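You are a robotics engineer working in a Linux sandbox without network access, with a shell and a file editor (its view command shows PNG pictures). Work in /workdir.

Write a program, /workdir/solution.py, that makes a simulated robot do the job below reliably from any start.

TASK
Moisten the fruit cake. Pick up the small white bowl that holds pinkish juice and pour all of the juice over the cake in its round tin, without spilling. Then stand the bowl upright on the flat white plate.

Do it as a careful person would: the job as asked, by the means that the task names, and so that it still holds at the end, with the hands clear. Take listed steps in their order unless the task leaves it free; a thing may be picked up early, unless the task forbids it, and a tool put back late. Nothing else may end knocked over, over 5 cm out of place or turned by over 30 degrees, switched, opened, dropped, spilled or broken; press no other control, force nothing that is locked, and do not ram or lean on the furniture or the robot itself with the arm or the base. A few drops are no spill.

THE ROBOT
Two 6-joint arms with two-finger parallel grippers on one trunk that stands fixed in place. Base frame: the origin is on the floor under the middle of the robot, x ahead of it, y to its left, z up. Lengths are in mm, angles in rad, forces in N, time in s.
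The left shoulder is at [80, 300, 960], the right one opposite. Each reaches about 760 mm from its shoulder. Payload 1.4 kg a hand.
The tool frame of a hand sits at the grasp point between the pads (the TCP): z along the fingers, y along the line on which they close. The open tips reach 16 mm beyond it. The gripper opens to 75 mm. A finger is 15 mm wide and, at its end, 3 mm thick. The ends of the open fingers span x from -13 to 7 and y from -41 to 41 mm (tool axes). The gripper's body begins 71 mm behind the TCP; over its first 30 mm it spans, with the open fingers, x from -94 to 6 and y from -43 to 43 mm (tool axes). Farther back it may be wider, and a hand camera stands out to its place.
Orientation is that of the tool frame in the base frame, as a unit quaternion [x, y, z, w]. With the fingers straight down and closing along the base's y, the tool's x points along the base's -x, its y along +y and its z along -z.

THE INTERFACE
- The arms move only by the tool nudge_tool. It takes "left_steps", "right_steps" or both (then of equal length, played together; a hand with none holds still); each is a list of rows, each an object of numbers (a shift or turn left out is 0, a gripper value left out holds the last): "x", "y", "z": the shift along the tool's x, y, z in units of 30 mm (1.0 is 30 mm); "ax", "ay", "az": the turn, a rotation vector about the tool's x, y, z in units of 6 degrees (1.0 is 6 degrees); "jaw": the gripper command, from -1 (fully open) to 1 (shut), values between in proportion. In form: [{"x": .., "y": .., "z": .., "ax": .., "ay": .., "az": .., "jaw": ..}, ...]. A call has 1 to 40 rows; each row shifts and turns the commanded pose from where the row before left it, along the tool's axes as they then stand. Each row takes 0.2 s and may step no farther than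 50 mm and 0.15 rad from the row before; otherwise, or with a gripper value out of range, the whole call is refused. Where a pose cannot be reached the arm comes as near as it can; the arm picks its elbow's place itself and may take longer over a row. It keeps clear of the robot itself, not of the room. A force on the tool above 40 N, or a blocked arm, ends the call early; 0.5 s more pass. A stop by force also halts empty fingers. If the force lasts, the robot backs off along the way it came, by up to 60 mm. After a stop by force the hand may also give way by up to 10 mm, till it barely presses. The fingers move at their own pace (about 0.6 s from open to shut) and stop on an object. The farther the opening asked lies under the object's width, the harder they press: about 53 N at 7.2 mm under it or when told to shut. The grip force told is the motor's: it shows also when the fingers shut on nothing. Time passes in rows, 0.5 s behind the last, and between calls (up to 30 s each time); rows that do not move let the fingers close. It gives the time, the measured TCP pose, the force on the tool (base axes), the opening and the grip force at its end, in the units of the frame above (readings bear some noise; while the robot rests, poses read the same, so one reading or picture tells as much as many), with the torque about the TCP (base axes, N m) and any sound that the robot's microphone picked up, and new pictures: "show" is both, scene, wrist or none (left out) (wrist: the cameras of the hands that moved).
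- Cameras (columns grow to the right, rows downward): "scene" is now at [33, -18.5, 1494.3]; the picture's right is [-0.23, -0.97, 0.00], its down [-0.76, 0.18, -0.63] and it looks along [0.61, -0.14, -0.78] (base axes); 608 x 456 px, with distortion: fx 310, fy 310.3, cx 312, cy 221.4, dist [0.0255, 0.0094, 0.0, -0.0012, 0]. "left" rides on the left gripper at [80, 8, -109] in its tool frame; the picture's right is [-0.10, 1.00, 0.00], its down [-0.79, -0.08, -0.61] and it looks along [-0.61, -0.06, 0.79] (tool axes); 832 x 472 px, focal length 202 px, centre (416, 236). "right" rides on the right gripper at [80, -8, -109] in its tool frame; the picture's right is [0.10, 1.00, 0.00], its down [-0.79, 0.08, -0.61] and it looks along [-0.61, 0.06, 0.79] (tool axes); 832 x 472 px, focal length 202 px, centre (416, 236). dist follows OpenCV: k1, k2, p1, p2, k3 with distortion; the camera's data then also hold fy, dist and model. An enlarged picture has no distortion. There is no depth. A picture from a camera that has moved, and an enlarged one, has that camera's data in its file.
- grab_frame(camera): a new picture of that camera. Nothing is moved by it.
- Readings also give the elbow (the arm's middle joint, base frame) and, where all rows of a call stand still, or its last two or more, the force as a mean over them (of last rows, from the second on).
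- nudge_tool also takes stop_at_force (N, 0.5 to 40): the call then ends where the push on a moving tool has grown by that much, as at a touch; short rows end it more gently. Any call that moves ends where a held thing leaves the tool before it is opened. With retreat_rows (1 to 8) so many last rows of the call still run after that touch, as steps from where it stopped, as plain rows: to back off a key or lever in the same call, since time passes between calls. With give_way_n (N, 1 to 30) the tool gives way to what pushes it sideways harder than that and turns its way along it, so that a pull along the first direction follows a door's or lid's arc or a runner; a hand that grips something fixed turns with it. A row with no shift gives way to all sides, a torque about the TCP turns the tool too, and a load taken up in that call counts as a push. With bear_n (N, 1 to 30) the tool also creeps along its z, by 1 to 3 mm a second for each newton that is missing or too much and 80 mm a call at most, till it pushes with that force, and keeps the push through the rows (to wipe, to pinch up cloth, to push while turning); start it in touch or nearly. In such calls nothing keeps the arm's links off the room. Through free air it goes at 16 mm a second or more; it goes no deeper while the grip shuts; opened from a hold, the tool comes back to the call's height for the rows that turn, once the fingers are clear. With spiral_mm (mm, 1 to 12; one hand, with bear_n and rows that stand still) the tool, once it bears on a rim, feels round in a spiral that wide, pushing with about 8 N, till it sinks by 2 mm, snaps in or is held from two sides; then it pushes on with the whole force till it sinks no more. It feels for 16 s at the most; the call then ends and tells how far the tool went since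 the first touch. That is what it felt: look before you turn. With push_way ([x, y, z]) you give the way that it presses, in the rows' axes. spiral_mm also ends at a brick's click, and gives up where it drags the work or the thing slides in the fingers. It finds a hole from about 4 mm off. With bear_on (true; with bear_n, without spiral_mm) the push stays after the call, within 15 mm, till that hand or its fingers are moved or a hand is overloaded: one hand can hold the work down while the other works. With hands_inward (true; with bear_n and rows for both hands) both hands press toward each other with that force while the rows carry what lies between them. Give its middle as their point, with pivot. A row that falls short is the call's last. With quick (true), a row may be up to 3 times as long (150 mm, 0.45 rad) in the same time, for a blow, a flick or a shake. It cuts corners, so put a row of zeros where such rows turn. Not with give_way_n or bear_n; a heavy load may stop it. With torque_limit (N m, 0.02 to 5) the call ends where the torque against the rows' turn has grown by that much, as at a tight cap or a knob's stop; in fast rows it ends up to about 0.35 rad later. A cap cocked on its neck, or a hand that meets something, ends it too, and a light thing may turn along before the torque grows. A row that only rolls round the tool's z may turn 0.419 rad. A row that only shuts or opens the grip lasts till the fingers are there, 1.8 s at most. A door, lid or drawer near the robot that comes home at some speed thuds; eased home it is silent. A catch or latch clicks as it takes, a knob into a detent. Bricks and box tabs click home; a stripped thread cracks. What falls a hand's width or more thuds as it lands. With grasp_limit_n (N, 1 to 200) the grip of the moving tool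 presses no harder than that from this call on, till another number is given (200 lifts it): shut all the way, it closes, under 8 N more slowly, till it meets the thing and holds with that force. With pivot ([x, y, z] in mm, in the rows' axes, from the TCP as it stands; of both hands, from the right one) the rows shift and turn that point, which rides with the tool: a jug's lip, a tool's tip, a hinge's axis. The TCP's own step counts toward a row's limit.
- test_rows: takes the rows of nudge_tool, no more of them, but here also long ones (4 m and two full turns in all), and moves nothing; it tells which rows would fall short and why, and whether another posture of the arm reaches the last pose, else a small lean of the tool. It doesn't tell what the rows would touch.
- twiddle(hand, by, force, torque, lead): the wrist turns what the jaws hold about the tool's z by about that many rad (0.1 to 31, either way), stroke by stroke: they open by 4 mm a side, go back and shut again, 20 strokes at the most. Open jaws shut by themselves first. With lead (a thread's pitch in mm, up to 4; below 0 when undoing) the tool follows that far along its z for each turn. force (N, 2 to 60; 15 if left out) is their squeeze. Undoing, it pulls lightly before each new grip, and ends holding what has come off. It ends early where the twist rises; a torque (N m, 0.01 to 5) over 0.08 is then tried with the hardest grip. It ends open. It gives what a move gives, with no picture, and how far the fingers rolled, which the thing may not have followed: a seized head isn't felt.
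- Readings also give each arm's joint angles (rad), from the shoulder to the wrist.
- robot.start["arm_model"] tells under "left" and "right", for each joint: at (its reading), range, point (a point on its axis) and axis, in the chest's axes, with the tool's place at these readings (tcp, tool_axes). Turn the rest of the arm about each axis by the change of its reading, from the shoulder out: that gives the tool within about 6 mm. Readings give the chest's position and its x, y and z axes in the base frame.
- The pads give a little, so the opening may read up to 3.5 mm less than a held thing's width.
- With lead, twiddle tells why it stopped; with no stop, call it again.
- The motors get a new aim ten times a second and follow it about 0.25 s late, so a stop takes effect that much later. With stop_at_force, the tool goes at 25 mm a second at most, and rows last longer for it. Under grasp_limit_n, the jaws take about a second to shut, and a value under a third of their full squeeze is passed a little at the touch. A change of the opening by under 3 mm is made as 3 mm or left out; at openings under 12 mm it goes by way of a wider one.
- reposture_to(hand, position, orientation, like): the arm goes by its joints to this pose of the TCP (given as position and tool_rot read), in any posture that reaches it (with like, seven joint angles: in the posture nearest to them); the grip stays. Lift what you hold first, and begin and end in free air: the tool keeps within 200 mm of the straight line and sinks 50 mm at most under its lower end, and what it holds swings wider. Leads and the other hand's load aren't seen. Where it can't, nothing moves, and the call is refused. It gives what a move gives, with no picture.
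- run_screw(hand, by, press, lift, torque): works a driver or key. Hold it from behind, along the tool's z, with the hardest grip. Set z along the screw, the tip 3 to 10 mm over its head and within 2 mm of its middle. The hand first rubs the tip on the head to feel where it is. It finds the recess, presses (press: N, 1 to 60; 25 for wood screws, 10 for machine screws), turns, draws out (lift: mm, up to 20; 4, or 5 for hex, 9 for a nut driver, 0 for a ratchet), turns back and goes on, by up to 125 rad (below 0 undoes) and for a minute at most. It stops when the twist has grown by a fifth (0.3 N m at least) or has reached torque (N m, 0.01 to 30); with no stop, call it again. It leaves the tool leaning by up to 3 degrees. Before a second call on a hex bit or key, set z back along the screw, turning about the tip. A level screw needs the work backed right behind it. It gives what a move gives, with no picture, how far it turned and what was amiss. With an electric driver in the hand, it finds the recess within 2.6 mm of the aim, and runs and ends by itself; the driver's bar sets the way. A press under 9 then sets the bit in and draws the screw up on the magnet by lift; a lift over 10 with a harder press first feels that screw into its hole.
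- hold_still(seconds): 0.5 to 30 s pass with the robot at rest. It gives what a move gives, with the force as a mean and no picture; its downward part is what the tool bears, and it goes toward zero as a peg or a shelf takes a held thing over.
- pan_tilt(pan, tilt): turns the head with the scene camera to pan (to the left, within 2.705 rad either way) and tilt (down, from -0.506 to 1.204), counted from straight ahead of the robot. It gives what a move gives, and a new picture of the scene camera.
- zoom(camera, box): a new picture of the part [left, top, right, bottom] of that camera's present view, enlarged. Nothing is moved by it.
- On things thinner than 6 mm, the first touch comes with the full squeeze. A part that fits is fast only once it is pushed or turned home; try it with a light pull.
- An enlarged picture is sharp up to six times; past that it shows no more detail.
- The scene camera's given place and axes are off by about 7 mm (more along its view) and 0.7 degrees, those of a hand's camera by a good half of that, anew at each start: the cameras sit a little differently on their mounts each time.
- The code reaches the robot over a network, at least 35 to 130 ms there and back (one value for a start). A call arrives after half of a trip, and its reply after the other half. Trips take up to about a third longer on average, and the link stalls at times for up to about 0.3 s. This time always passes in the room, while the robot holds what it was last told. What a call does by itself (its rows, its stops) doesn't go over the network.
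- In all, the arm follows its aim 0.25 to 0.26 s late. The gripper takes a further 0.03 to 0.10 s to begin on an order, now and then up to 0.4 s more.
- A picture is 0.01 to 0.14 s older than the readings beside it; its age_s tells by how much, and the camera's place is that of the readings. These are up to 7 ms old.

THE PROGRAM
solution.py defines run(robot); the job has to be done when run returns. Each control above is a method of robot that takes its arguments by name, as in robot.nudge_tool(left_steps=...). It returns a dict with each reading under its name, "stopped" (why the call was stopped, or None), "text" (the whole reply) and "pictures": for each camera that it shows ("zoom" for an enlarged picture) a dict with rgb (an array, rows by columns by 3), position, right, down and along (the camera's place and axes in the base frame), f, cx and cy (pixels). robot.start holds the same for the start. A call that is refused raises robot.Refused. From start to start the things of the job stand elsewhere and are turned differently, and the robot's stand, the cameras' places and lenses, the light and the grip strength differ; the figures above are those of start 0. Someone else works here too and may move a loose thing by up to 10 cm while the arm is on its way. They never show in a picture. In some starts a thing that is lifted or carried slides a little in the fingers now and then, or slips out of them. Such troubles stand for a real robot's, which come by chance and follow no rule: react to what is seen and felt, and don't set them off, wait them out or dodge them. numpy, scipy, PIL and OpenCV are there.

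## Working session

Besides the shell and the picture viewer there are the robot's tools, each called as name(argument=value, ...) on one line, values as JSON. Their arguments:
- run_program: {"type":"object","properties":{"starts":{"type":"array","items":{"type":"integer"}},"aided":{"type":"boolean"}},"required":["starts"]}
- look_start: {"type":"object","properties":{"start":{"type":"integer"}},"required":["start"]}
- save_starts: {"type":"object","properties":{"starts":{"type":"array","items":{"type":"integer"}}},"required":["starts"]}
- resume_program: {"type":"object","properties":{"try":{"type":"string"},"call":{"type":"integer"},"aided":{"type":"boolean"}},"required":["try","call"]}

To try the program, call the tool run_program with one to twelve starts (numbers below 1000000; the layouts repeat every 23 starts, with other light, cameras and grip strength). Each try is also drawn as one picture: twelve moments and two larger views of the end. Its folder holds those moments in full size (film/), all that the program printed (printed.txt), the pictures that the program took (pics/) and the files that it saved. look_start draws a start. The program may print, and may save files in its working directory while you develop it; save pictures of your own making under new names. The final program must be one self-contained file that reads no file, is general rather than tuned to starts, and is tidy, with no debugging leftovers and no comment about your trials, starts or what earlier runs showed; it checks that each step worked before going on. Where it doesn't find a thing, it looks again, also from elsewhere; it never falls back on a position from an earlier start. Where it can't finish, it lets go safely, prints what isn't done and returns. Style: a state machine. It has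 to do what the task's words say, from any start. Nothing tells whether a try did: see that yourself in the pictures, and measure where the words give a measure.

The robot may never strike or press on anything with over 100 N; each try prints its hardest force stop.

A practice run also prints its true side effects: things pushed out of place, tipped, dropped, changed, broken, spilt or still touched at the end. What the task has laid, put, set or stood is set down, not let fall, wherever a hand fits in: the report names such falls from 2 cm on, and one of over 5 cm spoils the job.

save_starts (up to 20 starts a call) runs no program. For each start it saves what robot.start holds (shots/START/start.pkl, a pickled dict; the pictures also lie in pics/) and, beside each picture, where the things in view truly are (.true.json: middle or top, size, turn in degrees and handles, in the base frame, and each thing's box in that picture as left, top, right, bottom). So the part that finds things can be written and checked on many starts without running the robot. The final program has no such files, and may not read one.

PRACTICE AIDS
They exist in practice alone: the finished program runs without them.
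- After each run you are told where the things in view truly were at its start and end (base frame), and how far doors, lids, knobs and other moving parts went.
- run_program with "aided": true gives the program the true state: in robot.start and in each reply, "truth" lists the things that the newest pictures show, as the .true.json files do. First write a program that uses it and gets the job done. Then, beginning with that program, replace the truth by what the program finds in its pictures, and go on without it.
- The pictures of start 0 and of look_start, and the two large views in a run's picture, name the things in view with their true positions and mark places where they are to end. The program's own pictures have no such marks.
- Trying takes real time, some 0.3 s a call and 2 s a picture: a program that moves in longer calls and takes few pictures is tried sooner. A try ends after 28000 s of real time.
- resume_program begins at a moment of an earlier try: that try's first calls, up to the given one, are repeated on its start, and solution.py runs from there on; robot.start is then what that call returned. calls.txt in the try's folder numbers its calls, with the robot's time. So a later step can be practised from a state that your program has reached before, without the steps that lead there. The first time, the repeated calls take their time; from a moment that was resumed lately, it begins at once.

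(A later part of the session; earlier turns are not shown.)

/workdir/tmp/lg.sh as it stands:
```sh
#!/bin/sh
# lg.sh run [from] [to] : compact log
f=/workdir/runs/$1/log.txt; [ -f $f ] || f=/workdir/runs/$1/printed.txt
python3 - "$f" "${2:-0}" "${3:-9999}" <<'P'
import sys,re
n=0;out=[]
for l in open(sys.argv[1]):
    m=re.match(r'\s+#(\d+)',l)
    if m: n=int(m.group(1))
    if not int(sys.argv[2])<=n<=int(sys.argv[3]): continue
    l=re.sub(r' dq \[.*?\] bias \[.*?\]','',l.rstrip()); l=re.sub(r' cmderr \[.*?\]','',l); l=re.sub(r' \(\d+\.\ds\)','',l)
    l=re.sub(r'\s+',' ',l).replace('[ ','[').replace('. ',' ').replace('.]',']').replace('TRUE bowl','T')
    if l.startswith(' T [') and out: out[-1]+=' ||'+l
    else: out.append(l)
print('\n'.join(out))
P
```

run_program(starts=[230,231,232,233,234,235,236,237,238,239,240,241], aided=true)

```text
start 230: the program ran to its end; ended at 204 s after 88 calls; force stops 0; side effects: none; picture: runs/024_start230/film.png
truly, at the start (base frame, mm): small bowl middle [483.0, -22.0, 925.0], turned -94.0 degrees; cake tin middle [567.0, -279.0, 937.0], turned -58.0 degrees; plate top [427.0, 159.0, 906.0], turned 174.0 degrees; teaspoon middle [430.0, 399.0, 906.0], turned -90.0 degrees; side plate middle [427.0, 159.0, 910.0], turned 174.0 degrees; top drawer middle [532.0, 400.0, 779.0], slid to 0.0 (shut 0.0, open 475.0); fruit cake middle [568.0, -278.0, 930.0]; pastry brush middle [662.0, 105.0, 906.0], turned 4.0 degrees
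truly, at the end (base frame, mm): small bowl middle [425.0, 162.0, 931.0], turned -70.0 degrees; cake tin middle [567.0, -279.0, 937.0], turned -58.0 degrees; plate top [427.0, 159.0, 906.0], turned 174.0 degrees; teaspoon middle [430.0, 399.0, 906.0], turned -90.0 degrees
truly, parts that move: top drawer slides from 0 (shut) to 475 (open) mm: 0 at the start, 0 to 0 on the way, 0 at the end; left middle cupboard door turns from 0 (shut) to 108 (open) degrees: 0 at the start, 0 to 0 on the way, 0 at the end; second drawer slides from 0 (shut) to 475 (open) mm: 0 at the start, 0 to 0 on the way, 0 at the end
Trouble in approach: the bowl is not where it was seen
Done: the juice is on the cake and the bowl stands on the plate.

start 231: the program ran to its end; ended at 139 s after 57 calls; force stops 0; side effects: none; picture: runs/024_start231/film.png
truly, at the start (base frame, mm): small bowl middle [687.0, -17.0, 925.0], turned -28.0 degrees; cake tin middle [536.0, -279.0, 937.0], turned 84.0 degrees; plate top [448.0, 59.0, 906.0], turned 105.0 degrees; teaspoon middle [480.0, 399.0, 906.0], turned -90.0 degrees; fruit cake middle [535.0, -279.0, 930.0]; side plate middle [448.0, 59.0, 910.0], turned 105.0 degrees; top drawer middle [582.0, 400.0, 779.0], slid to 0.0 (shut 0.0, open 475.0); second drawer middle [582.0, 400.0, 635.0], slid to 0.0 (shut 0.0, open 475.0); right middle cupboard door middle [384.0, -349.0, 511.0], turned to 0.0 degrees (shut 0.0, open 108.0)
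truly, at the end (base frame, mm): small bowl middle [446.0, 58.0, 931.0], turned -14.0 degrees; cake tin middle [536.0, -279.0, 937.0], turned 84.0 degrees; plate top [448.0, 59.0, 906.0], turned 105.0 degrees; teaspoon middle [480.0, 399.0, 906.0], turned -90.0 degrees; fruit cake middle [535.0, -279.0, 930.0]
truly, parts that move: top drawer slides from 0 (shut) to 475 (open) mm: 0 at the start, 0 to 0 on the way, 0 at the end; second drawer slides from 0 (shut) to 475 (open) mm: 0 at the start, 0 to 0 on the way, 0 at the end; right middle cupboard door turns from 0 (shut) to 108 (open) degrees: 0 at the start, 0 to 0 on the way, 0 at the end; left middle cupboard door turns from 0 (shut) to 108 (open) degrees: 0 at the start, 0 to 0 on the way, 0 at the end
Done: the juice is on the cake and the bowl stands on the plate.

start 232: the program ran to its end; ended at 286 s after 127 calls; force stops 0; side effects: none; picture: runs/024_start232/film.png
truly, at the start (base frame, mm): small bowl middle [659.0, 58.0, 925.0], turned -179.0 degrees; cake tin middle [447.0, -200.0, 937.0], turned -97.0 degrees; plate top [454.0, 231.0, 906.0], turned 111.0 degrees; side plate middle [454.0, 231.0, 910.0], turned 111.0 degrees; fruit cake middle [448.0, -200.0, 930.0]; teaspoon middle [480.0, 499.0, 906.0], turned -90.0 degrees; top drawer middle [582.0, 500.0, 779.0], slid to 0.0 (shut 0.0, open 475.0); right middle cupboard door middle [384.0, -249.0, 511.0], turned to 0.0 degrees (shut 0.0, open 108.0); pastry brush middle [712.0, 205.0, 906.0], turned 4.0 degrees; left middle cupboard door middle [384.0, 49.0, 511.0], turned to 0.0 degrees (shut 0.0, open 108.0); right cupboard drawer middle [582.0, -700.0, 779.0], slid to 0.0 (shut 0.0, open 475.0)
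truly, at the end (base frame, mm): small bowl middle [458.0, 236.0, 931.0], turned -121.0 degrees; cake tin middle [447.0, -200.0, 937.0], turned -97.0 degrees; plate top [454.0, 231.0, 906.0], turned 111.0 degrees; teaspoon middle [480.0, 499.0, 906.0], turned -90.0 degrees
truly, parts that move: top drawer slides from 0 (shut) to 475 (open) mm: 0 at the start, 0 to 0 on the way, 0 at the end; right middle cupboard door turns from 0 (shut) to 108 (open) degrees: 0 at the start, 0 to 0 on the way, 0 at the end; left middle cupboard door turns from 0 (shut) to 108 (open) degrees: 0 at the start, 0 to 0 on the way, 0 at the end; right cupboard drawer slides from 0 (shut) to 475 (open) mm: 0 at the start, 0 to 0 on the way, 0 at the end; second drawer slides from 0 (shut) to 475 (open) mm: 0 at the start, 0 to 0 on the way, 0 at the end
Done: the juice is on the cake and the bowl stands on the plate.

start 233: the program ran to its end; ended at 142 s after 59 calls; force stops 0; side effects: none; picture: runs/024_start233/film.png
truly, at the start (base frame, mm): small bowl middle [461.0, -9.0, 925.0], turned 162.0 degrees; cake tin middle [408.0, -244.0, 937.0], turned -91.0 degrees; plate top [403.0, 191.0, 906.0], turned -96.0 degrees; side plate middle [403.0, 191.0, 910.0], turned -96.0 degrees; teaspoon middle [430.0, 399.0, 906.0], turned -90.0 degrees; fruit cake middle [409.0, -244.0, 930.0]; top drawer middle [532.0, 400.0, 779.0], slid to 0.0 (shut 0.0, open 475.0); pastry brush middle [662.0, 105.0, 906.0], turned 4.0 degrees
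truly, at the end (base frame, mm): small bowl middle [403.0, 198.0, 931.0], turned -160.0 degrees; cake tin middle [408.0, -244.0, 937.0], turned -91.0 degrees; plate top [403.0, 191.0, 906.0], turned -96.0 degrees; teaspoon middle [430.0, 399.0, 906.0], turned -90.0 degrees; fruit cake middle [409.0, -244.0, 930.0]
truly, parts that move: top drawer slides from 0 (shut) to 475 (open) mm: 0 at the start, 0 to 0 on the way, 0 at the end; left middle cupboard door turns from 0 (shut) to 108 (open) degrees: 0 at the start, 0 to 0 on the way, 0 at the end; second drawer slides from 0 (shut) to 475 (open) mm: 0 at the start, 0 to 0 on the way, 0 at the end
Trouble in approach: the bowl is not where it was seen
Done: the juice is on the cake and the bowl stands on the plate.

start 234: the program ran to its end; ended at 203 s after 87 calls; force stops 0; side effects: none; picture: runs/024_start234/film.png
truly, at the start (base frame, mm): small bowl middle [530.0, -30.0, 925.0], turned -90.0 degrees; cake tin middle [533.0, -265.0, 937.0], turned -53.0 degrees; plate top [421.0, 162.0, 906.0], turned -78.0 degrees; teaspoon middle [430.0, 399.0, 906.0], turned -90.0 degrees; side plate middle [421.0, 162.0, 910.0], turned -78.0 degrees; top drawer middle [532.0, 400.0, 779.0], slid to 0.0 (shut 0.0, open 475.0); fruit cake middle [533.0, -264.0, 930.0]; pastry brush middle [662.0, 105.0, 906.0], turned 4.0 degrees
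truly, at the end (base frame, mm): small bowl middle [423.0, 165.0, 931.0], turned -59.0 degrees; cake tin middle [533.0, -265.0, 937.0], turned -53.0 degrees; plate top [421.0, 162.0, 906.0], turned -78.0 degrees; teaspoon middle [430.0, 399.0, 906.0], turned -90.0 degrees; fruit cake middle [533.0, -264.0, 930.0]
truly, parts that move: top drawer slides from 0 (shut) to 475 (open) mm: 0 at the start, 0 to 0 on the way, 0 at the end; second drawer slides from 0 (shut) to 475 (open) mm: 0 at the start, 0 to 0 on the way, 0 at the end
Done: the juice is on the cake and the bowl stands on the plate.

start 235: the program ran to its end; ended at 272 s after 120 calls; force stops 0; side effects: none; picture: runs/024_start235/film.png
truly, at the start (base frame, mm): small bowl middle [634.0, 24.0, 925.0], turned -92.0 degrees; cake tin middle [699.0, -240.0, 937.0], turned 146.0 degrees; plate top [482.0, 248.0, 906.0], turned -177.0 degrees; side plate middle [482.0, 248.0, 910.0], turned -177.0 degrees; teaspoon middle [480.0, 449.0, 906.0], turned -90.0 degrees; top drawer middle [582.0, 450.0, 779.0], slid to 0.0 (shut 0.0, open 475.0); right middle cupboard door middle [384.0, -299.0, 511.0], turned to 0.0 degrees (shut 0.0, open 108.0); fruit cake middle [699.0, -241.0, 930.0]; second drawer middle [582.0, 450.0, 635.0], slid to 0.0 (shut 0.0, open 475.0); pastry brush middle [712.0, 155.0, 906.0], turned 4.0 degrees
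truly, at the end (base frame, mm): small bowl middle [494.0, 252.0, 931.0], turned -29.0 degrees; cake tin middle [699.0, -240.0, 937.0], turned 146.0 degrees; plate top [482.0, 248.0, 906.0], turned -177.0 degrees; teaspoon middle [480.0, 449.0, 906.0], turned -90.0 degrees
truly, parts that move: top drawer slides from 0 (shut) to 475 (open) mm: 0 at the start, 0 to 0 on the way, 0 at the end; right middle cupboard door turns from 0 (shut) to 108 (open) degrees: 0 at the start, 0 to 0 on the way, 0 at the end; second drawer slides from 0 (shut) to 475 (open) mm: 0 at the start, 0 to 0 on the way, 0 at the end
Trouble in lift: stopped in row 6 (right hand): the held thing left the tool; the commanded pose is now the measured one
Trouble in set_down: the plate is not under the bowl
Done: the juice is on the cake and the bowl stands on the plate.

start 236: the program ran to its end; ended at 187 s after 81 calls; force stops 0; side effects: none; picture: runs/024_start236/film.png
truly, at the start (base frame, mm): small bowl middle [536.0, 125.0, 925.0], turned -12.0 degrees; cake tin middle [520.0, -125.0, 937.0], turned 67.0 degrees; plate top [550.0, 300.0, 906.0], turned -90.0 degrees; side plate middle [550.0, 300.0, 910.0], turned -90.0 degrees; fruit cake middle [519.0, -125.0, 930.0]; teaspoon middle [530.0, 549.0, 906.0], turned -90.0 degrees; right middle cupboard door middle [434.0, -199.0, 511.0], turned to 0.0 degrees (shut 0.0, open 108.0); top drawer middle [632.0, 550.0, 779.0], slid to 0.0 (shut 0.0, open 475.0); left middle cupboard door middle [434.0, 99.0, 511.0], turned to 0.0 degrees (shut 0.0, open 108.0)
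truly, at the end (base frame, mm): small bowl middle [550.0, 300.0, 931.0], turned -10.0 degrees; cake tin middle [520.0, -125.0, 937.0], turned 67.0 degrees; plate top [550.0, 300.0, 906.0], turned -90.0 degrees; teaspoon middle [530.0, 549.0, 906.0], turned -90.0 degrees
truly, parts that move: right middle cupboard door turns from 0 (shut) to 108 (open) degrees: 0 at the start, 0 to 0 on the way, 0 at the end; top drawer slides from 0 (shut) to 475 (open) mm: 0 at the start, 0 to 0 on the way, 0 at the end; left middle cupboard door turns from 0 (shut) to 108 (open) degrees: 0 at the start, 0 to 0 on the way, 0 at the end; second drawer slides from 0 (shut) to 475 (open) mm: 0 at the start, 0 to 0 on the way, 0 at the end
Done: the juice is on the cake and the bowl stands on the plate.

start 237: the program ran to its end; ended at 349 s after 144 calls; force stops 0; side effects: none; picture: runs/024_start237/film.png
truly, at the start (base frame, mm): small bowl middle [474.0, -20.0, 925.0], turned 178.0 degrees; cake tin middle [511.0, -310.0, 937.0], turned 172.0 degrees; plate top [407.0, 177.0, 906.0], turned -69.0 degrees; teaspoon middle [430.0, 399.0, 906.0], turned -90.0 degrees; side plate middle [407.0, 177.0, 910.0], turned -69.0 degrees; fruit cake middle [511.0, -311.0, 930.0]; top drawer middle [532.0, 400.0, 779.0], slid to 0.0 (shut 0.0, open 475.0); pastry brush middle [662.0, 105.0, 906.0], turned 4.0 degrees
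truly, at the end (base frame, mm): small bowl middle [414.0, 166.0, 931.0], turned -143.0 degrees; cake tin middle [511.0, -310.0, 937.0], turned 172.0 degrees; plate top [407.0, 177.0, 906.0], turned -69.0 degrees; teaspoon middle [430.0, 399.0, 906.0], turned -90.0 degrees; fruit cake middle [511.0, -311.0, 930.0]
truly, parts that move: top drawer slides from 0 (shut) to 475 (open) mm: 0 at the start, 0 to 0 on the way, 0 at the end; left middle cupboard door turns from 0 (shut) to 108 (open) degrees: 0 at the start, 0 to 0 on the way, 0 at the end; second drawer slides from 0 (shut) to 475 (open) mm: 0 at the start, 0 to 0 on the way, 0 at the end
Done: the juice is on the cake and the bowl stands on the plate.

start 238: the program ran to its end; ended at 445 s after 235 calls; force stops 0; side effects: juice bowl was dropped, not set down; picture: runs/024_start238/film.png
truly, at the start (base frame, mm): small bowl middle [653.0, -7.0, 925.0], turned 59.0 degrees; cake tin middle [572.0, -263.0, 937.0], turned -65.0 degrees; plate top [401.0, 179.0, 906.0], turned 74.0 degrees; side plate middle [401.0, 179.0, 910.0], turned 74.0 degrees; teaspoon middle [430.0, 399.0, 906.0], turned -90.0 degrees; top drawer middle [532.0, 400.0, 779.0], slid to 0.0 (shut 0.0, open 475.0); fruit cake middle [573.0, -262.0, 930.0]; pastry brush middle [662.0, 105.0, 906.0], turned 4.0 degrees
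truly, at the end (base frame, mm): small bowl middle [579.0, -327.0, 983.0], turned 62.0 degrees; cake tin middle [572.0, -263.0, 937.0], turned -66.0 degrees; plate top [401.0, 179.0, 906.0], turned 74.0 degrees; teaspoon middle [430.0, 399.0, 906.0], turned -90.0 degrees
truly, parts that move: top drawer slides from 0 (shut) to 475 (open) mm: 0 at the start, 0 to 0 on the way, 0 at the end
Trouble in set_down: the bowl's wall is not between the fingers
Trouble in survey: not found: bowl
Trouble in approach: the bowl is out of reach
Trouble in approach: the bowl is out of reach
Trouble in approach: the bowl is out of reach
Trouble in survey: not found: bowl
Trouble in survey: not found: bowl
Not done: the juice has not been poured over the cake.
Not done: the bowl does not stand upright on the plate.

start 239: the program ran to its end; ended at 129 s after 50 calls; force stops 0; side effects: none; picture: runs/024_start239/film.png
truly, at the start (base frame, mm): small bowl middle [668.0, 53.0, 925.0], turned -29.0 degrees; cake tin middle [620.0, -160.0, 937.0], turned 87.0 degrees; plate top [474.0, 284.0, 906.0], turned -75.0 degrees; side plate middle [474.0, 284.0, 910.0], turned -75.0 degrees; teaspoon middle [480.0, 499.0, 906.0], turned -90.0 degrees; fruit cake middle [619.0, -160.0, 930.0]; top drawer middle [582.0, 500.0, 779.0], slid to 0.0 (shut 0.0, open 475.0); right middle cupboard door middle [384.0, -249.0, 511.0], turned to 0.0 degrees (shut 0.0, open 108.0); second drawer middle [582.0, 500.0, 635.0], slid to 0.0 (shut 0.0, open 475.0); pastry brush middle [712.0, 205.0, 906.0], turned 4.0 degrees
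truly, at the end (base frame, mm): small bowl middle [475.0, 278.0, 931.0], turned 13.0 degrees; cake tin middle [620.0, -160.0, 937.0], turned 87.0 degrees; plate top [474.0, 284.0, 906.0], turned -75.0 degrees; teaspoon middle [480.0, 499.0, 906.0], turned -90.0 degrees; side plate middle [474.0, 284.0, 910.0], turned -75.0 degrees
truly, parts that move: top drawer slides from 0 (shut) to 475 (open) mm: 0 at the start, 0 to 0 on the way, 0 at the end; right middle cupboard door turns from 0 (shut) to 108 (open) degrees: 0 at the start, 0 to 0 on the way, 0 at the end; second drawer slides from 0 (shut) to 475 (open) mm: 0 at the start, 0 to 0 on the way, 0 at the end
Done: the juice is on the cake and the bowl stands on the plate.

start 240: the program ran to its end; ended at 143 s after 50 calls; force stops 0; side effects: none; picture: runs/024_start240/film.png
truly, at the start (base frame, mm): small bowl middle [576.0, -19.0, 925.0], turned -95.0 degrees; cake tin middle [588.0, -253.0, 937.0], turned 8.0 degrees; plate top [392.0, 199.0, 906.0], turned 82.0 degrees; side plate middle [392.0, 199.0, 910.0], turned 82.0 degrees; teaspoon middle [430.0, 449.0, 906.0], turned -90.0 degrees; top drawer middle [532.0, 450.0, 779.0], slid to 0.0 (shut 0.0, open 475.0); pastry brush middle [662.0, 155.0, 906.0], turned 4.0 degrees; fruit cake middle [588.0, -252.0, 930.0]
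truly, at the end (base frame, mm): small bowl middle [389.0, 218.0, 931.0], turned -55.0 degrees; cake tin middle [588.0, -253.0, 937.0], turned 8.0 degrees; plate top [392.0, 199.0, 906.0], turned 82.0 degrees; teaspoon middle [430.0, 449.0, 906.0], turned -90.0 degrees; side plate middle [392.0, 199.0, 910.0], turned 82.0 degrees
truly, parts that move: top drawer slides from 0 (shut) to 475 (open) mm: 0 at the start, 0 to 0 on the way, 0 at the end
Trouble in set_down: the bowl's wall is not between the fingers
Done: the juice is on the cake and the bowl stands on the plate.

start 241: the program ran to its end; ended at 173 s after 71 calls; force stops 0; side effects: none; picture: runs/024_start241/film.png
truly, at the start (base frame, mm): small bowl middle [458.0, 10.0, 925.0], turned 88.0 degrees; cake tin middle [398.0, -271.0, 937.0], turned 173.0 degrees; plate top [413.0, 212.0, 906.0], turned -11.0 degrees; side plate middle [413.0, 212.0, 910.0], turned -11.0 degrees; teaspoon middle [430.0, 449.0, 906.0], turned -90.0 degrees; fruit cake middle [397.0, -272.0, 930.0]; top drawer middle [532.0, 450.0, 779.0], slid to 0.0 (shut 0.0, open 475.0); pastry brush middle [662.0, 155.0, 906.0], turned 4.0 degrees
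truly, at the end (base frame, mm): small bowl middle [412.0, 216.0, 931.0], turned 109.0 degrees; cake tin middle [398.0, -271.0, 937.0], turned 173.0 degrees; plate top [413.0, 212.0, 906.0], turned -11.0 degrees; teaspoon middle [430.0, 449.0, 906.0], turned -90.0 degrees; fruit cake middle [397.0, -272.0, 930.0]; side plate middle [413.0, 212.0, 910.0], turned -11.0 degrees
truly, parts that move: top drawer slides from 0 (shut) to 475 (open) mm: 0 at the start, 0 to 0 on the way, 0 at the end; left middle cupboard door turns from 0 (shut) to 108 (open) degrees: 0 at the start, 0 to 0 on the way, 0 at the end; second drawer slides from 0 (shut) to 475 (open) mm: 0 at the start, 0 to 0 on the way, 0 at the end
Trouble in take: the bowl's wall is not between the fingers
Done: the juice is on the cake and the bowl stands on the plate.
```

```bash
cd /workdir && python3 tmp/slides.py 024 | cut -c1-420; sh tmp/lg.sh 024_start233 0 22; echo ------; sh tmp/lg.sh 024_start235 12 36
```

```text
024_start230 L 0 | right finger -1 lean 50 tip 0 yaw 150 pours  > right finger 1 lean 46 tip 0 yaw 275 pours T | w [5.8, 4.6, 4.8, 4.6, 5.1] | err (array([ 8., 18.,  3.]), '4') off [-2.  3.] troubles 1
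024_start231 L 1 | right finger 1 lean 50 tip 0 yaw 270 pours T | w [7.2, 7.0, 6.2] | err (array([ 22., -15.,   4.]), '3') off [-2. -1.] troubles 0
024_start232 L 2 | left finger -1 lean 50 tip 0 yaw 95 pours Tr > right finger -1 lean 50 tip 0 yaw 135 pours  > left finger -1 lean 46 tip 0 yaw 90 pours Fa | w [6.5, 5.3, 5.0, 4.7, 6.5, 5.9, 5.3, 5.0, 6.5, 5.0] | err (array([ -5., -10.,   4.]), '3') off [4. 5.] troubles 0
024_start233 L 3 | right finger -1 lean 46 tip 0 yaw 140 pours  | w [4.8] | err (array([ 3.,  3., -4.]), '2') off [0. 7.] troubles 1
024_start234 L 4 | right finger -1 lean 50 tip 0 yaw 145 pours  > right finger -1 lean 46 tip 0 yaw 150 pours  | w [2.9, 5.2, 5.0] | err (array([-2.,  0.,  4.]), '6') off [2. 3.] troubles 0
024_start235 L 5 | right finger -1 lean 54 tip 0 yaw 140 pours  > right finger -1 lean 54 tip 0 yaw 145 pours  > left finger -1 lean 46 tip 0 yaw 90 pours Fa | w [6.0, 0.0, 7.8, 7.5, 7.0, 6.2, 6.0, 5.5, 5.2, 4.7, 4.4, 4.7, 4.4] | err (array([-6.,  7.,  6.]), '5') off [12.  4.] troubles 2
024_start236 L 6 | left finger 1 lean 54 tip 0 yaw 225 pours Tr > left finger 1 lean 46 tip 0 yaw 250 pours Fa | w [6.4, 6.2, 5.3] | err (array([ -2., -11.,  -1.]), '3') off [0. 0.] troubles 0
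024_start237 L 7 | right finger -1 lean 54 tip 0 yaw 145 pours  > right finger 1 lean 46 tip 0 yaw 275 pours T > right finger -1 lean 54 tip 0 yaw 145 pours  > left finger 1 lean 46 tip 0 yaw 205 pours Fa | w [5.0, 4.8, 4.6, 5.0, 4.2, 4.0, 6.0, 5.0, 4.5, 4.3, 5.0, 4.6, 4.4, 4.2] | err (array([-11., -11.,   5.]), '5') off [  7. -11.] troubles 0
024_start238 L 8 | right finger 1 lean 50 tip 0 yaw 260 pours T | w [5.9, 4.8, 4.4, 14.4, 0.0] | err None off [ 178. -506.] troubles 7
024_start239 L 9 | right finger -1 lean 60 tip 0 yaw 130 pours  | w [8.4, 8.1] | err (array([-3.,  6.,  0.]), '2') off [ 1. -6.] troubles 0
024_start240 L 10 | right finger -1 lean 50 tip 0 yaw 140 pours  | w [5.9, 5.5, 5.0, 4.6, 4.2, 14.3, 0.0] | err None off [-3. 19.] troubles 1
024_start241 L 11 | right finger 1 lean 46 tip 0 yaw 280 pours T > right finger 1 lean 46 tip 0 yaw 280 pours T | w [5.0] | err (array([ 5., -1.,  1.]), '2') off [-1.  4.] troubles 1
 T [461 -9 925] tilt 0
 TRUE cake tin [408 -244 937]
 TRUE side plate [403 191 910]
== survey
 #1 l 6r t=1.8 at [321.5 300 1052 ] spare 92 w 75.0 F 4
 #2 l 14r t=5.2 at [269.1 562 1160.6] spare 186 w 75.0 F 4
 #3 l 1r t=6.0 at [269 562 1160.5] spare 186 w 75.0 F 3
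 mount_error: [-6.8 -4 0.2]
 #4 r 6r t=7.8 at [251 -469.9 1054.8] spare 100 w 75.0 F 3
 #5 r 14r t=11.2 at [269 -561.8 1161.2] spare 185 w 75.0 F 4
 #6 r 1r t=12.0 at [269 -561.8 1161.1] spare 186 w 75.0 F 3
 mount_error: [-1.4 0.6 -2.4]
 #7 pan_tilt {'pan': 0.0, 'tilt': 0.85} t=13.2
 seek_ring: R118 [409.5 -242.8 968 ] off [-6.5 5.2 -7 ] tilt [-0.1 -0.3] sup 1.00
 find_plate: [403.9 194.6 920 ]
 #8 zoom {'camera': 'scene', 'box': [262, 200, 367, 279]} t=None
 seek_ring: R52 [462.8 -7.3 944.2] off [8.7 -1.1 -10.8] tilt [-0.1 -0.4] sup 1.00
 juice_share: 0.414 wall 1.00
EMULATE moved
== approach
 best_plan: right finger 1 lean 40 tip 0 yaw 245 pours True cost 0.77
 #9 r 18r t=21.5 at [378.1 -55.1 1040.2] spare 138 w 44.0 F 8
 #10 r 1r t=22.3 at [378.1 -55.1 1040.1] spare 138 w 44.0 F 5
 seek_ring: R52 [464.1 -14.4 942 ] off [3.9 -7.2 -5.5] tilt [1.8 -0.6] sup 0.84
Trouble in approach: the bowl is not where it was seen
== recover
== survey
 #11 r 4r t=25.4 at [370.9 -62 1052.9] spare 132 w 44.0 F 2
 #12 r 18r t=29.6 at [268.3 -562 1159.9] spare 186 w 75.0 F 5
 #13 pan_tilt {'pan': 0.0, 'tilt': 0.85} t=30.7
 seek_ring: R118 [409.5 -242.8 968.2] off [-6.5 5.2 -6.8] tilt [-0 -0.2] sup 1.00
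 find_plate: [404 194.6 920 ]
 #14 zoom {'camera': 'scene', 'box': [262, 200, 367, 279]} t=None
 seek_ring: R52 [462.8 -7.3 944.1] off [8.9 -1.1 -11.1] tilt [-0.1 -0.4] sup 1.00
 juice_share: 0.413 wall 1.00
== approach
 best_plan: right finger -1 lean 46 tip 0 yaw 140 pours True cost 0.65
 #15 r 20r t=39.7 at [354.8 -6.8 1071.9] spare 96 w 44.0 F 5
 #16 r 1r t=40.4 at [354.8 -6.8 1072 ] spare 96 w 44.0 F 4
 seek_ring: R52 [459.4 -12.6 939.8] off [-0.8 -5.4 -7.7] tilt [3.2 -0.2] sup 1.00
 twist [-2.5 -2.1 0 ] [0 0 1.5] middle [466.7 -13.1 947.5]
 best_plan: right finger -1 lean 46 tip 0 yaw 140 pours True cost 0.63
== aim
 #17 r 10r t=44.8 at [391.9 6 1021.8] spare 135 w 44.0 F 2
 #18 r 1r t=45.5 at [391.9 5.9 1021.8] spare 135 w 44.0 F 2
 seek_ring: R52 [461.2 -7.3 946.2] off [1 -0.1 -1.3] tilt [0.3 0.1] sup 1.00
 twist [-2.6 -2.4 0 ] [-6.5 5.9 2.5] middle [461.5 -7.2 947.5]
 best_plan: right finger -1 lean 46 tip 0 yaw 140 pours True cost 0.63
== take
 #19 r 12r t=49.4 at [423.6 24.2 942.2] spare 151 w 44.0 F 2
 #20 r 4r t=50.8 at [424.6 23.5 937.1] spare 152 w 44.0 F 3
 #21 r 6r t=55.1 at [424.4 23.2 936.8] spare 152 w 5.4 F 2 || T [465 -6 925] tilt 1
 #22 r 6r t=56.9 at [424.4 23.3 936.7] spare 152 w 4.8 F 2
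== lift
------
 #12 r 4r t=34.3 at [579.5 31.7 1013.6] spare 57 w 43.9 F 3
 #13 r 1r t=35.1 at [579.5 31.7 1013.5] spare 57 w 43.9 F 3
 seek_ring: R52 [646.5 20.2 949.8] off [0.8 -2.2 2.3] tilt [0.5 -0.6] sup 0.99
 twist [-1.5 1.9 0 ] [12.1 -6.5 -12.8] middle [647 19.6 947.5]
 best_plan: right finger -1 lean 54 tip 0 yaw 140 pours True cost 0.78
== take
 #14 r 12r t=39.0 at [607 50.2 931.4] spare 56 w 43.9 F 7
 #15 r 2r t=39.9 at [611.2 52.8 936.3] spare 54 w 43.9 F 4
 #16 r 6r t=44.1 at [612 53.3 936.3] spare 53 w 6.8 F 8 || T [637 25 925] tilt 1
 #17 r 6r t=45.9 at [612.2 53.2 936.5] spare 53 w 6.0 F 4
== lift
 #18 r 17r t=49.8 at [613.2 54.2 962.8] spare 43 w 6.0 F 4 || T [637 26 948] tilt 1 | est [649.1 24.8 951.8] tilt 1
 #20 reposture_to (array([609.9, 61.8, 1066.4]), array([608.5, 63.4, 1050.8]), None) t=52.6 || T [621 47 925] tilt 0 | est [653.4 28.7 1014 ] tilt 4
 #20 r 9r t=52.6 at [619.2 59.8 1038 ] spare 24 w 0.0 F 8 || T [621 47 925] tilt 0 | est [656.2 31.3 1028.1] tilt 6
Trouble in lift: stopped in row 6 (right hand): the held thing left the tool; the commanded pose is now the measured one
== recover
== let_go
 #21 r 6r t=54.7 at [620.7 59.5 1042 ] spare 24 w 44.2 F 2
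 #22 r 16r t=58.5 at [602.6 45.6 1146.7] spare 5 w 44.2 F 8
== survey
 #23 r 24r t=63.9 at [281 -565.8 1150 ] spare 185 w 74.9 F 3
 #24 pan_tilt {'pan': 0.0, 'tilt': 0.85} t=64.9
 seek_ring: R118 [718.6 -244.1 968.5] off [-21.4 3.9 -6.5] tilt [-0.2 0.1] sup 1.00
 find_plate: [491.7 247.7 920 ]
 #25 zoom {'camera': 'scene', 'box': [249, 117, 352, 194]} t=None
 seek_ring: R52 [621.4 17.6 1055.3] off [-33.1 -12.2 4.4] tilt [1.6 3 ] sup 0.37
 juice_share: 0.000 wall 1.00
 #26 zoom {'camera': 'scene', 'box': [248, 155, 344, 227]} t=None
 seek_ring: R52 [634.3 45.4 946.2] off [7.4 -0.2 -7.6] tilt [0 0] sup 1.00
 juice_share: 0.319 wall 1.00
== approach
 best_plan: right finger -1 lean 54 tip 0 yaw 145 pours True cost 0.78
 #27 r 22r t=75.0 at [515.7 29.6 1044.5] spare 26 w 43.9 F 4
 #28 r 1r t=75.8 at [515.6 29.6 1044.3] spare 27 w 43.9 F 3
 seek_ring: R52 [631.9 47.6 946.3] off [-1 2.3 -1.2] tilt [-0.4 0.4] sup 1.00
 twist [-0.9 2 0 ] [10.7 -3.6 -10.9] middle [631.1 48.3 947.5]
 best_plan: right finger -1 lean 54 tip 0 yaw 145 pours True cost 0.77
== aim
 #29 r 13r t=80.9 at [564.2 50 1022.8] spare 58 w 43.9 F 2
 #30 r 4r t=82.3 at [566.8 49.6 1017.6] spare 59 w 43.9 F 5
 #31 r 1r t=83.0 at [566.7 49.6 1017.7] spare 59 w 43.9 F 2
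 seek_ring: R52 [633.9 43.1 948.8] off [1.1 -2.2 1.3] tilt [0.4 -0.3] sup 1.00
 twist [-1.4 1.8 0 ] [12.5 -6.6 -12.7] middle [634.4 42.8 947.5]
 best_plan: right finger -1 lean 54 tip 0 yaw 145 pours True cost 0.78
== take
 #32 r 12r t=87.0 at [592.5 69 931.5] spare 58 w 43.9 F 7
 #33 r 2r t=87.9 at [596.9 73 936.9] spare 55 w 43.9 F 9
 #34 r 2r t=88.9 at [597 72.9 936.8] spare 55 w 43.9 F 1
 #35 r 2r t=89.9 at [594.6 72.6 931.7] spare 57 w 43.9 F 3
 #36 r 2r t=90.8 at [594.6 72.1 931.2] spare 56 w 43.9 F 5
```

```bash
cd /workdir && sh tmp/lg.sh 024_start238 24 125 | cut -c1-330; cat tmp/rings.py
```

```text
 #24 r 2r t=57.6 at [567.6 -366.7 1053.8] spare 70 w 4.8 F 4 || T [571 -306 1045] tilt 6 | est [567.3 -317.7 1036.9] tilt 1
 #25 r 32r t=64.7 at [586 -328.6 1092.5] spare 60 w 4.4 F 6 || T [581 -299 1048] tilt 46 | est [580.6 -312 1043.7] tilt 52
 #26 r 32r t=71.8 at [566.3 -254.1 1111.1] spare 166 w 4.4 F 5 || T [580 -261 1066] tilt 93 | est [578.7 -274.7 1065.2] tilt 99
 #27 hold_still {'seconds': 2.5} t=74.9 || T [580 -261 1066] tilt 93 | est [578.7 -274.7 1065.2] tilt 99
 #28 r 26r t=80.7 at [568.9 -366.8 1057 ] spare 67 w 4.4 F 5 || T [575 -306 1048] tilt 8 | est [568.6 -317 1037.8] tilt 1
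EMULATE slip over cake
 #29 r 6r t=82.8 at [570.3 -366.2 1061.8] spare 68 w 14.4 F 6 || T [579 -327 983] tilt 9 | est [570.4 -316.4 1042.6] tilt 2
 #30 r 6r t=84.8 at [570.3 -366.2 1061.9] spare 68 w 0.0 F 1 || T [579 -327 983] tilt 9 | est [570.4 -316.4 1042.9] tilt 2
== carry_to_counter
== set_down
 #31 r 16r t=88.7 at [518.1 -56.6 1064.3] spare 93 w 0.0 F 2 || T [579 -327 983] tilt 9 | est [513.7 -6.4 1046.8] tilt 2
Trouble in set_down: the bowl's wall is not between the fingers
== recover
== let_go
 #32 r 6r t=91.0 at [518.1 -56.5 1064.4] spare 94 w 43.7 F 1
 #33 r 13r t=94.2 at [499.8 -65.4 1143.4] spare 60 w 43.7 F 3
== survey
 #34 r 19r t=98.8 at [269.5 -570.1 1156.1] spare 185 w 74.7 F 4
 #35 pan_tilt {'pan': 0.0, 'tilt': 0.85} t=100.0
 seek_ring: R118 [579 -269.5 966.3] off [-17 2.5 -8.7] tilt [-0.5 0 ] sup 0.82
 find_plate: [406.2 173.1 920 ]
 #36 zoom {'camera': 'scene', 'box': [252, 138, 379, 233]} t=None
 seek_ring: R52 [533.2 -9.3 1062.6] off [20.1 -2.4 -7.1] tilt [0.4 1.6] sup 0.46
 juice_share: 0.000 wall 1.00
 #37 zoom {'camera': 'scene', 'box': [401, 150, 502, 225]} t=None
 seek_ring: R52 [590.3 -341.1 994.1] off [-44.4 25.8 40 ] tilt [-0.1 -9 ] sup 0.99
 juice_share: 0.000 wall 0.97
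 #38 zoom {'camera': 'scene', 'box': [355, 129, 448, 198]} t=None
 seek_ring: R52 [751.5 -247.2 960.3] off [10.9 10.1 11 ] tilt [4.6 -0.3] sup 0.42
 juice_share: 0.000 wall 0.47
 #39 zoom {'camera': 'scene', 'box': [342, 131, 434, 201]} t=None
 seek_ring: R52 [726.8 -179.5 960.2] off [-7.2 38.8 14.1] tilt [2.4 1 ] sup 0.44
 juice_share: 0.000 wall 0.50
 #40 zoom {'camera': 'scene', 'box': [212, 139, 418, 294]} t=None
 seek_tilted_rings: []
 #41 pan_tilt {'pan': 0.35, 'tilt': 0.8} t=112.9
 #42 zoom {'camera': 'scene', 'box': [345, 167, 476, 265]} t=None
 seek_ring: R52 [503.6 2 1066.2] off [-9.5 8.9 -3.5] tilt [1.6 -0.6] sup 0.49
 juice_share: 0.000 wall 1.00
 #43 zoom {'camera': 'scene', 'box': [363, 157, 459, 229]} t=None
 seek_ring: R52 [725.7 -18.4 943.5] off [-10.5 -12.3 -9.7] tilt [3 -0.9] sup 0.43
 juice_share: 0.000 wall 1.00
 #44 zoom {'camera': 'scene', 'box': [492, 182, 597, 260]} t=None
 seek_ring: R52 [757.1 -364.4 942.1] off [15.2 -33.2 -7.6] tilt [0.8 0.7] sup 0.42
 juice_share: 0.000 wall 0.75
 #45 zoom {'camera': 'scene', 'box': [491, 214, 608, 302]} t=None
 seek_ring: R52 [589.7 -337.7 993.7] off [-41.9 31.9 42.4] tilt [0.3 -9 ] sup 0.97
 juice_share: 0.000 wall 0.97
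 #46 zoom {'camera': 'scene', 'box': [294, 166, 507, 326]} t=None
 seek_tilted_rings: []
 #47 pan_tilt {'pan': -0.35, 'tilt': 0.8} t=124.7
 #48 zoom {'camera': 'scene', 'box': [155, 165, 286, 263]} t=None
 seek_ring: R52 [530.8 -19.2 1065.1] off [17.7 -12.2 -4.7] tilt [1.6 1.1] sup 0.47
 juice_share: 0.000 wall 1.00
 #49 zoom {'camera': 'scene', 'box': [306, 151, 399, 220]} t=None
 seek_ring: R52 [590.8 -343.4 994.4] off [-44.2 28.4 44.2] tilt [-0.2 -9 ] sup 1.00
 juice_share: 0.000 wall 1.00
 #50 zoom {'camera': 'scene', 'box': [259, 139, 348, 205]} t=None
 seek_ring: R52 [755.6 -253.4 958 ] off [10.5 8.4 9.7] tilt [4.4 -0.6] sup 0.42
 juice_share: 0.000 wall 0.45
 #51 zoom {'camera': 'scene', 'box': [246, 144, 336, 211]} t=None
 seek_ring: R52 [780.6 -208.7 924.7] off [41.4 11.6 -20 ] tilt [0.4 1.1] sup 0.38
 juice_share: 0.000 wall 0.55
 #52 zoom {'camera': 'scene', 'box': [124, 165, 336, 324]} t=None
 seek_tilted_rings: []
 #53 pan_tilt {'pan': 0.0, 'tilt': 1.05} t=136.2
 #54 zoom {'camera': 'scene', 'box': [248, 60, 383, 161]} t=None
 seek_ring: R52 [533.8 -10.1 1054.5] off [20.7 -3.2 -15.2] tilt [-2 0.9] sup 0.47
 juice_share: 0.000 wall 1.00
 #55 zoom {'camera': 'scene', 'box': [409, 76, 515, 156]} t=None
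 seek_ring: R52 [588.6 -342.5 994.3] off [-46.8 33 45.5] tilt [-0.1 -8.8] sup 0.97
 juice_share: 0.000 wall 0.97
 #56 zoom {'camera': 'scene', 'box': [341, 55, 440, 129]} t=None
 seek_ring: R52 [746.5 -185 942.1] off [17.5 24.5 -6.9] tilt [1.7 1.7] sup 0.39
 juice_share: 0.000 wall 0.50
 #57 zoom {'camera': 'scene', 'box': [273, 54, 373, 129]} t=None
 seek_ring: R52 [730.7 -25.1 936.9] off [2.4 4.9 -15 ] tilt [2.3 -0.2] sup 0.44
 juice_share: 0.000 wall 1.00
 #58 zoom {'camera': 'scene', 'box': [209, 65, 422, 225]} t=None
 seek_tilted_rings: []
 #59 l 14r t=148.2 at [288.3 217 1154.7] spare 80 w 75.1 F 3
 #60 l 1r t=149.1 at [288.4 217 1154.8] spare 79 w 75.1 F 3
 #61 zoom {'camera': 'left', 'box': [282, 196, 446, 289]} t=None
 seek_ring: R52 [497.7 -41.5 1069.9] off [-15.4 -34.5 0.1] tilt [7.9 -2.9] sup 0.31
 juice_share: 0.170 wall 0.15
 #62 zoom {'camera': 'left', 'box': [396, 207, 489, 260]} t=None
 seek_ring: R52 [1009.9 29 913.2] off [125 -34.8 -40.4] tilt [-1.7 4.3] sup 1.00
 juice_share: 0.118 wall 0.68
 #63 zoom {'camera': 'left', 'box': [428, 161, 563, 237]} t=None
 seek_ring: R52 [714.4 259.7 953.9] off [14.1 -6.7 2.6] tilt [1.8 2.7] sup 0.34
 juice_share: 0.000 wall 0.55
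 #64 zoom {'camera': 'left', 'box': [475, 177, 590, 242]} t=None
 seek_ring: R52 [826.3 389.3 947.7] off [-17.5 23.7 3.1] tilt [4.9 1.7] sup 0.23
 juice_share: 0.004 wall 0.62
 #65 l 14r t=157.1 at [271.3 561.5 1161.6] spare 185 w 75.1 F 4
 #66 r 14r t=160.7 at [290.5 -226.7 1148.4] spare 79 w 74.7 F 2
 #67 r 1r t=161.5 at [290.4 -226.4 1148.4] spare 79 w 74.7 F 2
 #68 zoom {'camera': 'right', 'box': [385, 196, 549, 290]} t=None
 seek_ring: R52 [543.6 5.1 1061.9] off [30.5 12.1 -7.9] tilt [0 8.8] sup 0.40
 juice_share: 0.001 wall 0.15
 #69 zoom {'camera': 'right', 'box': [249, 163, 382, 239]} t=None
 seek_ring: R52 [592 -327.5 1002.9] off [-135.8 -0.7 52.2] tilt [0.5 -9.7] sup 0.99
 juice_share: 0.000 wall 0.97
 #70 zoom {'camera': 'right', 'box': [230, 149, 376, 233]} t=None
 seek_ring: R52 [592.6 -327.7 1002.7] off [-91.2 25.5 50.9] tilt [0.4 -9.7] sup 0.99
 juice_share: 0.000 wall 0.97
 #71 zoom {'camera': 'right', 'box': [188, 157, 322, 233]} t=None
 seek_ring: R52 [772.7 -446.1 942.8] off [-10 26.6 -2.1] tilt [1.7 4.4] sup 0.34
 juice_share: 0.000 wall 0.72
 #72 r 14r t=169.6 at [269.8 -570.2 1155.3] spare 185 w 74.7 F 6
Trouble in survey: not found: bowl
== recover
== survey
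 #73 pan_tilt {'pan': 0.0, 'tilt': 0.85} t=170.8
 seek_ring: R118 [579.3 -269.7 966 ] off [-4.7 2.3 -9 ] tilt [-0.6 0.1] sup 0.82
 find_plate: [406.3 172.9 920 ]
 #74 zoom {'camera': 'scene', 'box': [252, 138, 379, 233]} t=None
 seek_ring: R52 [519.6 4 1062.3] off [6.5 11 -7.4] tilt [0.6 0.1] sup 0.51
 juice_share: 0.000 wall 1.00
 #75 zoom {'camera': 'scene', 'box': [401, 149, 502, 225]} t=None
 seek_ring: R52 [590.2 -341.2 994.4] off [-44.5 26.2 40.7] tilt [0 -9] sup 0.99
 juice_share: 0.000 wall 0.97
 #76 zoom {'camera': 'scene', 'box': [270, 129, 362, 198]} t=None
 seek_ring: R52 [735.3 -24 937.1] off [-3.4 -12.3 -13.1] tilt [1.7 1.8] sup 0.38
 juice_share: 0.000 wall 1.00
 #77 zoom {'camera': 'scene', 'box': [355, 128, 447, 197]} t=None
 seek_ring: R52 [759.3 -229.3 946.5] off [14.1 27 -1.1] tilt [6.6 1.9] sup 0.41
 juice_share: 0.000 wall 0.78
 #78 zoom {'camera': 'scene', 'box': [212, 139, 418, 293]} t=None
 seek_tilted_rings: []
 #79 pan_tilt {'pan': 0.35, 'tilt': 0.8} t=181.1
 #80 zoom {'camera': 'scene', 'box': [344, 167, 476, 265]} t=None
 seek_ring: R52 [535.6 1.6 1059.4] off [22.5 8.6 -10.4] tilt [1.6 0.4] sup 0.53
 juice_share: 0.000 wall 1.00
 #81 zoom {'camera': 'scene', 'box': [491, 214, 608, 302]} t=None
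 seek_ring: R52 [589.8 -337.8 993.6] off [-41.7 31.7 42.6] tilt [0.3 -9 ] sup 0.97
 juice_share: 0.000 wall 0.97
 #82 zoom {'camera': 'scene', 'box': [476, 181, 579, 258]} t=None
 seek_ring: R52 [785.6 -284.5 933.3] off [45.2 12.5 -10.8] tilt [3.8 -0.4] sup 0.42
 juice_share: 0.000 wall 0.50
 #83 zoom {'camera': 'scene', 'box': [438, 172, 538, 247]} t=None
 seek_ring: R52 [749.4 -182.5 941.1] off [3.3 23.3 -4.4] tilt [0.5 -0 ] sup 0.39
 juice_share: 0.000 wall 0.65
 #84 zoom {'camera': 'scene', 'box': [294, 166, 507, 326]} t=None
 seek_tilted_rings: []
 #85 pan_tilt {'pan': -0.35, 'tilt': 0.8} t=190.7
 #86 zoom {'camera': 'scene', 'box': [155, 165, 286, 263]} t=None
 seek_ring: R52 [532.8 -19.1 1063.9] off [19.7 -12.2 -5.9] tilt [0.6 1.4] sup 0.47
 juice_share: 0.000 wall 1.00
 #87 zoom {'camera': 'scene', 'box': [306, 151, 399, 221]} t=None
 seek_ring: R52 [590.9 -343.5 994.2] off [-43.8 29 44.3] tilt [-0.3 -9 ] sup 1.00
 juice_share: 0.000 wall 1.00
 #88 zoom {'camera': 'scene', 'box': [257, 140, 346, 207]} t=None
 seek_ring: R52 [746.3 -213.8 954.7] off [5.6 39.8 6.1] tilt [5.3 3.9] sup 0.43
 juice_share: 0.000 wall 0.53
 #89 zoom {'camera': 'scene', 'box': [174, 155, 269, 226]} t=None
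 seek_ring: R52 [724.5 -28.3 945.9] off [-11.7 -11.7 -8.3] tilt [3.1 -0.9] sup 0.44
 juice_share: 0.000 wall 1.00
 #90 zoom {'camera': 'scene', 'box': [124, 165, 336, 324]} t=None
 seek_tilted_rings: []
 #91 pan_tilt {'pan': 0.0, 'tilt': 1.05} t=200.0
 #92 zoom {'camera': 'scene', 'box': [248, 60, 383, 161]} t=None
 seek_ring: R52 [528.1 -22.3 1069.6] off [15 -15.4 -0.1] tilt [3.3 -3.8] sup 0.48
 juice_share: 0.000 wall 1.00
 #93 zoom {'camera': 'scene', 'box': [409, 75, 514, 155]} t=None
 seek_ring: R52 [588.6 -342.6 994.3] off [-47.2 31.9 44.6] tilt [-0.2 -8.8] sup 0.99
 juice_share: 0.000 wall 0.97
 #94 zoom {'camera': 'scene', 'box': [358, 52, 456, 126]} t=None
 seek_ring: R52 [753.1 -249.3 956.1] off [12.6 7 8.9] tilt [5.1 0.6] sup 0.42
 juice_share: 0.000 wall 0.42
 #95 zoom {'camera': 'scene', 'box': [267, 53, 367, 128]} t=None
 seek_ring: R52 [724.8 -25 943.4] off [-3.7 -11.4 -9.8] tilt [5.1 -0.3] sup 0.45
 juice_share: 0.000 wall 1.00
 #96 zoom {'camera': 'scene', 'box': [208, 65, 421, 225]} t=None
 seek_tilted_rings: []
 #97 l 14r t=211.0 at [287.6 218 1154 ] spare 80 w 75.1 F 8
 #98 l 1r t=211.9 at [287.7 218 1154.1] spare 80 w 75.1 F 4
 #99 zoom {'camera': 'left', 'box': [282, 196, 446, 289]} t=None
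 seek_ring: R52 [536.7 -48 1065.9] off [23.6 -41.1 -3.9] tilt [2.6 -1.7] sup 0.26
 juice_share: 0.021 wall 0.28
 #100 zoom {'camera': 'left', 'box': [395, 207, 488, 260]} t=None
 seek_ring: R52 [975.6 40.6 925.5] off [92.4 -21.5 -29.2] tilt [-0.7 3.8] sup 0.73
 juice_share: 0.055 wall 0.93
 #101 l 14r t=218.2 at [268.6 562.8 1162.1] spare 183 w 75.1 F 2
== approach
 best_plan: None
 best_plan: None
 best_plan: None
Trouble in approach: the bowl is out of reach
== recover
== survey
 #102 pan_tilt {'pan': 0.0, 'tilt': 0.85} t=219.9
 seek_ring: R118 [578.6 -269.2 966.5] off [-5.4 2.8 -8.5] tilt [-0.3 -0.2] sup 0.82
 find_plate: [406.1 173 920 ]
 #103 zoom {'camera': 'scene', 'box': [252, 137, 379, 233]} t=None
 seek_ring: R52 [531.8 -9 1062.9] off [18.7 -2.1 -6.9] tilt [2 0.8] sup 0.50
 juice_share: 0.000 wall 1.00
 #104 zoom {'camera': 'scene', 'box': [400, 148, 501, 224]} t=None
 seek_ring: R52 [590.2 -341.2 994.2] off [-45.5 24.1 39.4] tilt [0 -9] sup 0.99
 juice_share: 0.000 wall 0.97
 #105 zoom {'camera': 'scene', 'box': [355, 128, 447, 198]} t=None
 seek_ring: R52 [755 -272 957] off [15.6 -16 6.9] tilt [4.5 2.6] sup 0.40
 juice_share: 0.000 wall 0.42
 #106 zoom {'camera': 'scene', 'box': [338, 131, 431, 200]} t=None
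 seek_ring: R52 [730 -180.8 957.8] off [-3.8 28.6 10.9] tilt [2.6 1 ] sup 0.42
 juice_share: 0.000 wall 0.50
 #107 zoom {'camera': 'scene', 'box': [212, 138, 418, 293]} t=None
 seek_tilted_rings: []
 #108 pan_tilt {'pan': 0.35, 'tilt': 0.8} t=230.1
 #109 zoom {'camera': 'scene', 'box': [345, 166, 477, 265]} t=None
 seek_ring: R52 [517.9 14.6 1063.7] off [4.8 21.6 -6 ] tilt [1 0] sup 0.53
 juice_share: 0.000 wall 1.00
 #110 zoom {'camera': 'scene', 'box': [489, 183, 594, 262]} t=None
 seek_ring: R52 [745.4 -348.3 951.2] off [12.8 -23.5 2.7] tilt [2.6 -3.4] sup 0.45
 juice_share: 0.000 wall 0.80
 #111 zoom {'camera': 'scene', 'box': [491, 214, 608, 302]} t=None
 seek_ring: R52 [589.8 -337.9 993.5] off [-41.7 31.9 42.8] tilt [0.3 -9 ] sup 0.97
 juice_share: 0.000 wall 1.00
 #112 zoom {'camera': 'scene', 'box': [456, 175, 558, 252]} t=None
 seek_ring: R52 [765.4 -221.2 945.1] off [26 26.7 -3.8] tilt [0.7 -0.8] sup 0.39
 juice_share: 0.000 wall 0.50
 #113 zoom {'camera': 'scene', 'box': [294, 166, 508, 326]} t=None
 seek_tilted_rings: []
 #114 pan_tilt {'pan': -0.35, 'tilt': 0.8} t=239.7
 #115 zoom {'camera': 'scene', 'box': [155, 165, 286, 263]} t=None
 seek_ring: R52 [509.7 -7.2 1072.1] off [-3.4 -0.3 2.4] tilt [1.3 0.3] sup 0.45
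 juice_share: 0.000 wall 1.00
 #116 zoom {'camera': 'scene', 'box': [306, 150, 399, 220]} t=None
 seek_ring: R52 [590.9 -343.5 994.3] off [-43.5 29.1 44.2] tilt [-0.3 -9 ] sup 1.00
 juice_share: 0.000 wall 1.00
 #117 zoom {'camera': 'scene', 'box': [249, 143, 339, 210]} t=None
 seek_ring: R52 [780.1 -208.7 925.3] off [44 19.2 -20.8] tilt [0.3 1.2] sup 0.34
 juice_share: 0.000 wall 0.50
 #118 zoom {'camera': 'scene', 'box': [260, 139, 348, 205]} t=None
 seek_ring: R52 [755 -277.1 958.5] off [9.9 -15 11.1] tilt [4.8 2.9] sup 0.42
 juice_share: 0.000 wall 0.50
 #119 zoom {'camera': 'scene', 'box': [124, 164, 336, 323]} t=None
 seek_tilted_rings: []
 #120 pan_tilt {'pan': 0.0, 'tilt': 1.05} t=249.0
 #121 zoom {'camera': 'scene', 'box': [248, 59, 383, 160]} t=None
 seek_ring: R52 [529.4 -10.6 1058 ] off [16.3 -3.7 -11.7] tilt [-1.3 1.3] sup 0.41
 juice_share: 0.000 wall 1.00
 #122 zoom {'camera': 'scene', 'box': [409, 75, 515, 155]} t=None
 seek_ring: R52 [589 -342.7 994 ] off [-46.5 32.7 45 ] tilt [-0.2 -8.8] sup 0.99
 juice_share: 0.000 wall 0.97
 #123 zoom {'camera': 'scene', 'box': [267, 53, 367, 128]} t=None
 seek_ring: R52 [752.4 -8.8 935.7] off [24.8 4.9 -17.2] tilt [0.3 2.2] sup 0.40
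 juice_share: 0.000 wall 1.00
 #124 zoom {'camera': 'scene', 'box': [358, 52, 457, 126]} t=None
 seek_ring: R52 [752 -249.2 956.7] off [14.1 6.6 9.7] tilt [5.1 0.5] sup 0.38
 juice_share: 0.000 wall 0.45
 #125 zoom {'camera': 'scene', 'box': [208, 65, 422, 224]} t=None
 seek_tilted_rings: []
exec(open('/workdir/tmp/common.py').read())
ims=[]
for a in sys.argv[1:]:
    run,n=a.split(':');vs,pics=views(run)
    for v in vs:
        if v['kind'] in('ring','still') and v['n']==int(n):
            w=V(v['pic'],v['correction'])
            P=w.project(v['middle']+circle(v['radius'],120)@righting(v['normal']))
            c=P.mean(0);h=max(np.ptp(P[:,0])*.75,np.ptp(P[:,1])*1.0,70)
            box=[int(x) for x in np.r_[np.maximum(c-[h,.75*h],0),np.minimum(c+[h,.75*h],w.size)]]
            im=draw(w,[P,w.project(v['guess']+circle(v['radius'],40))],box,k=600/(box[2]-box[0]))
            cv2.putText(im,a,(5,20),0,.6,(255,255,0),2); ims.append(im); print(a,'camera',w.position,'dist',norm(w.position-v['middle']).round(),v['middle'])
save(ims,min(3,len(ims)))
```

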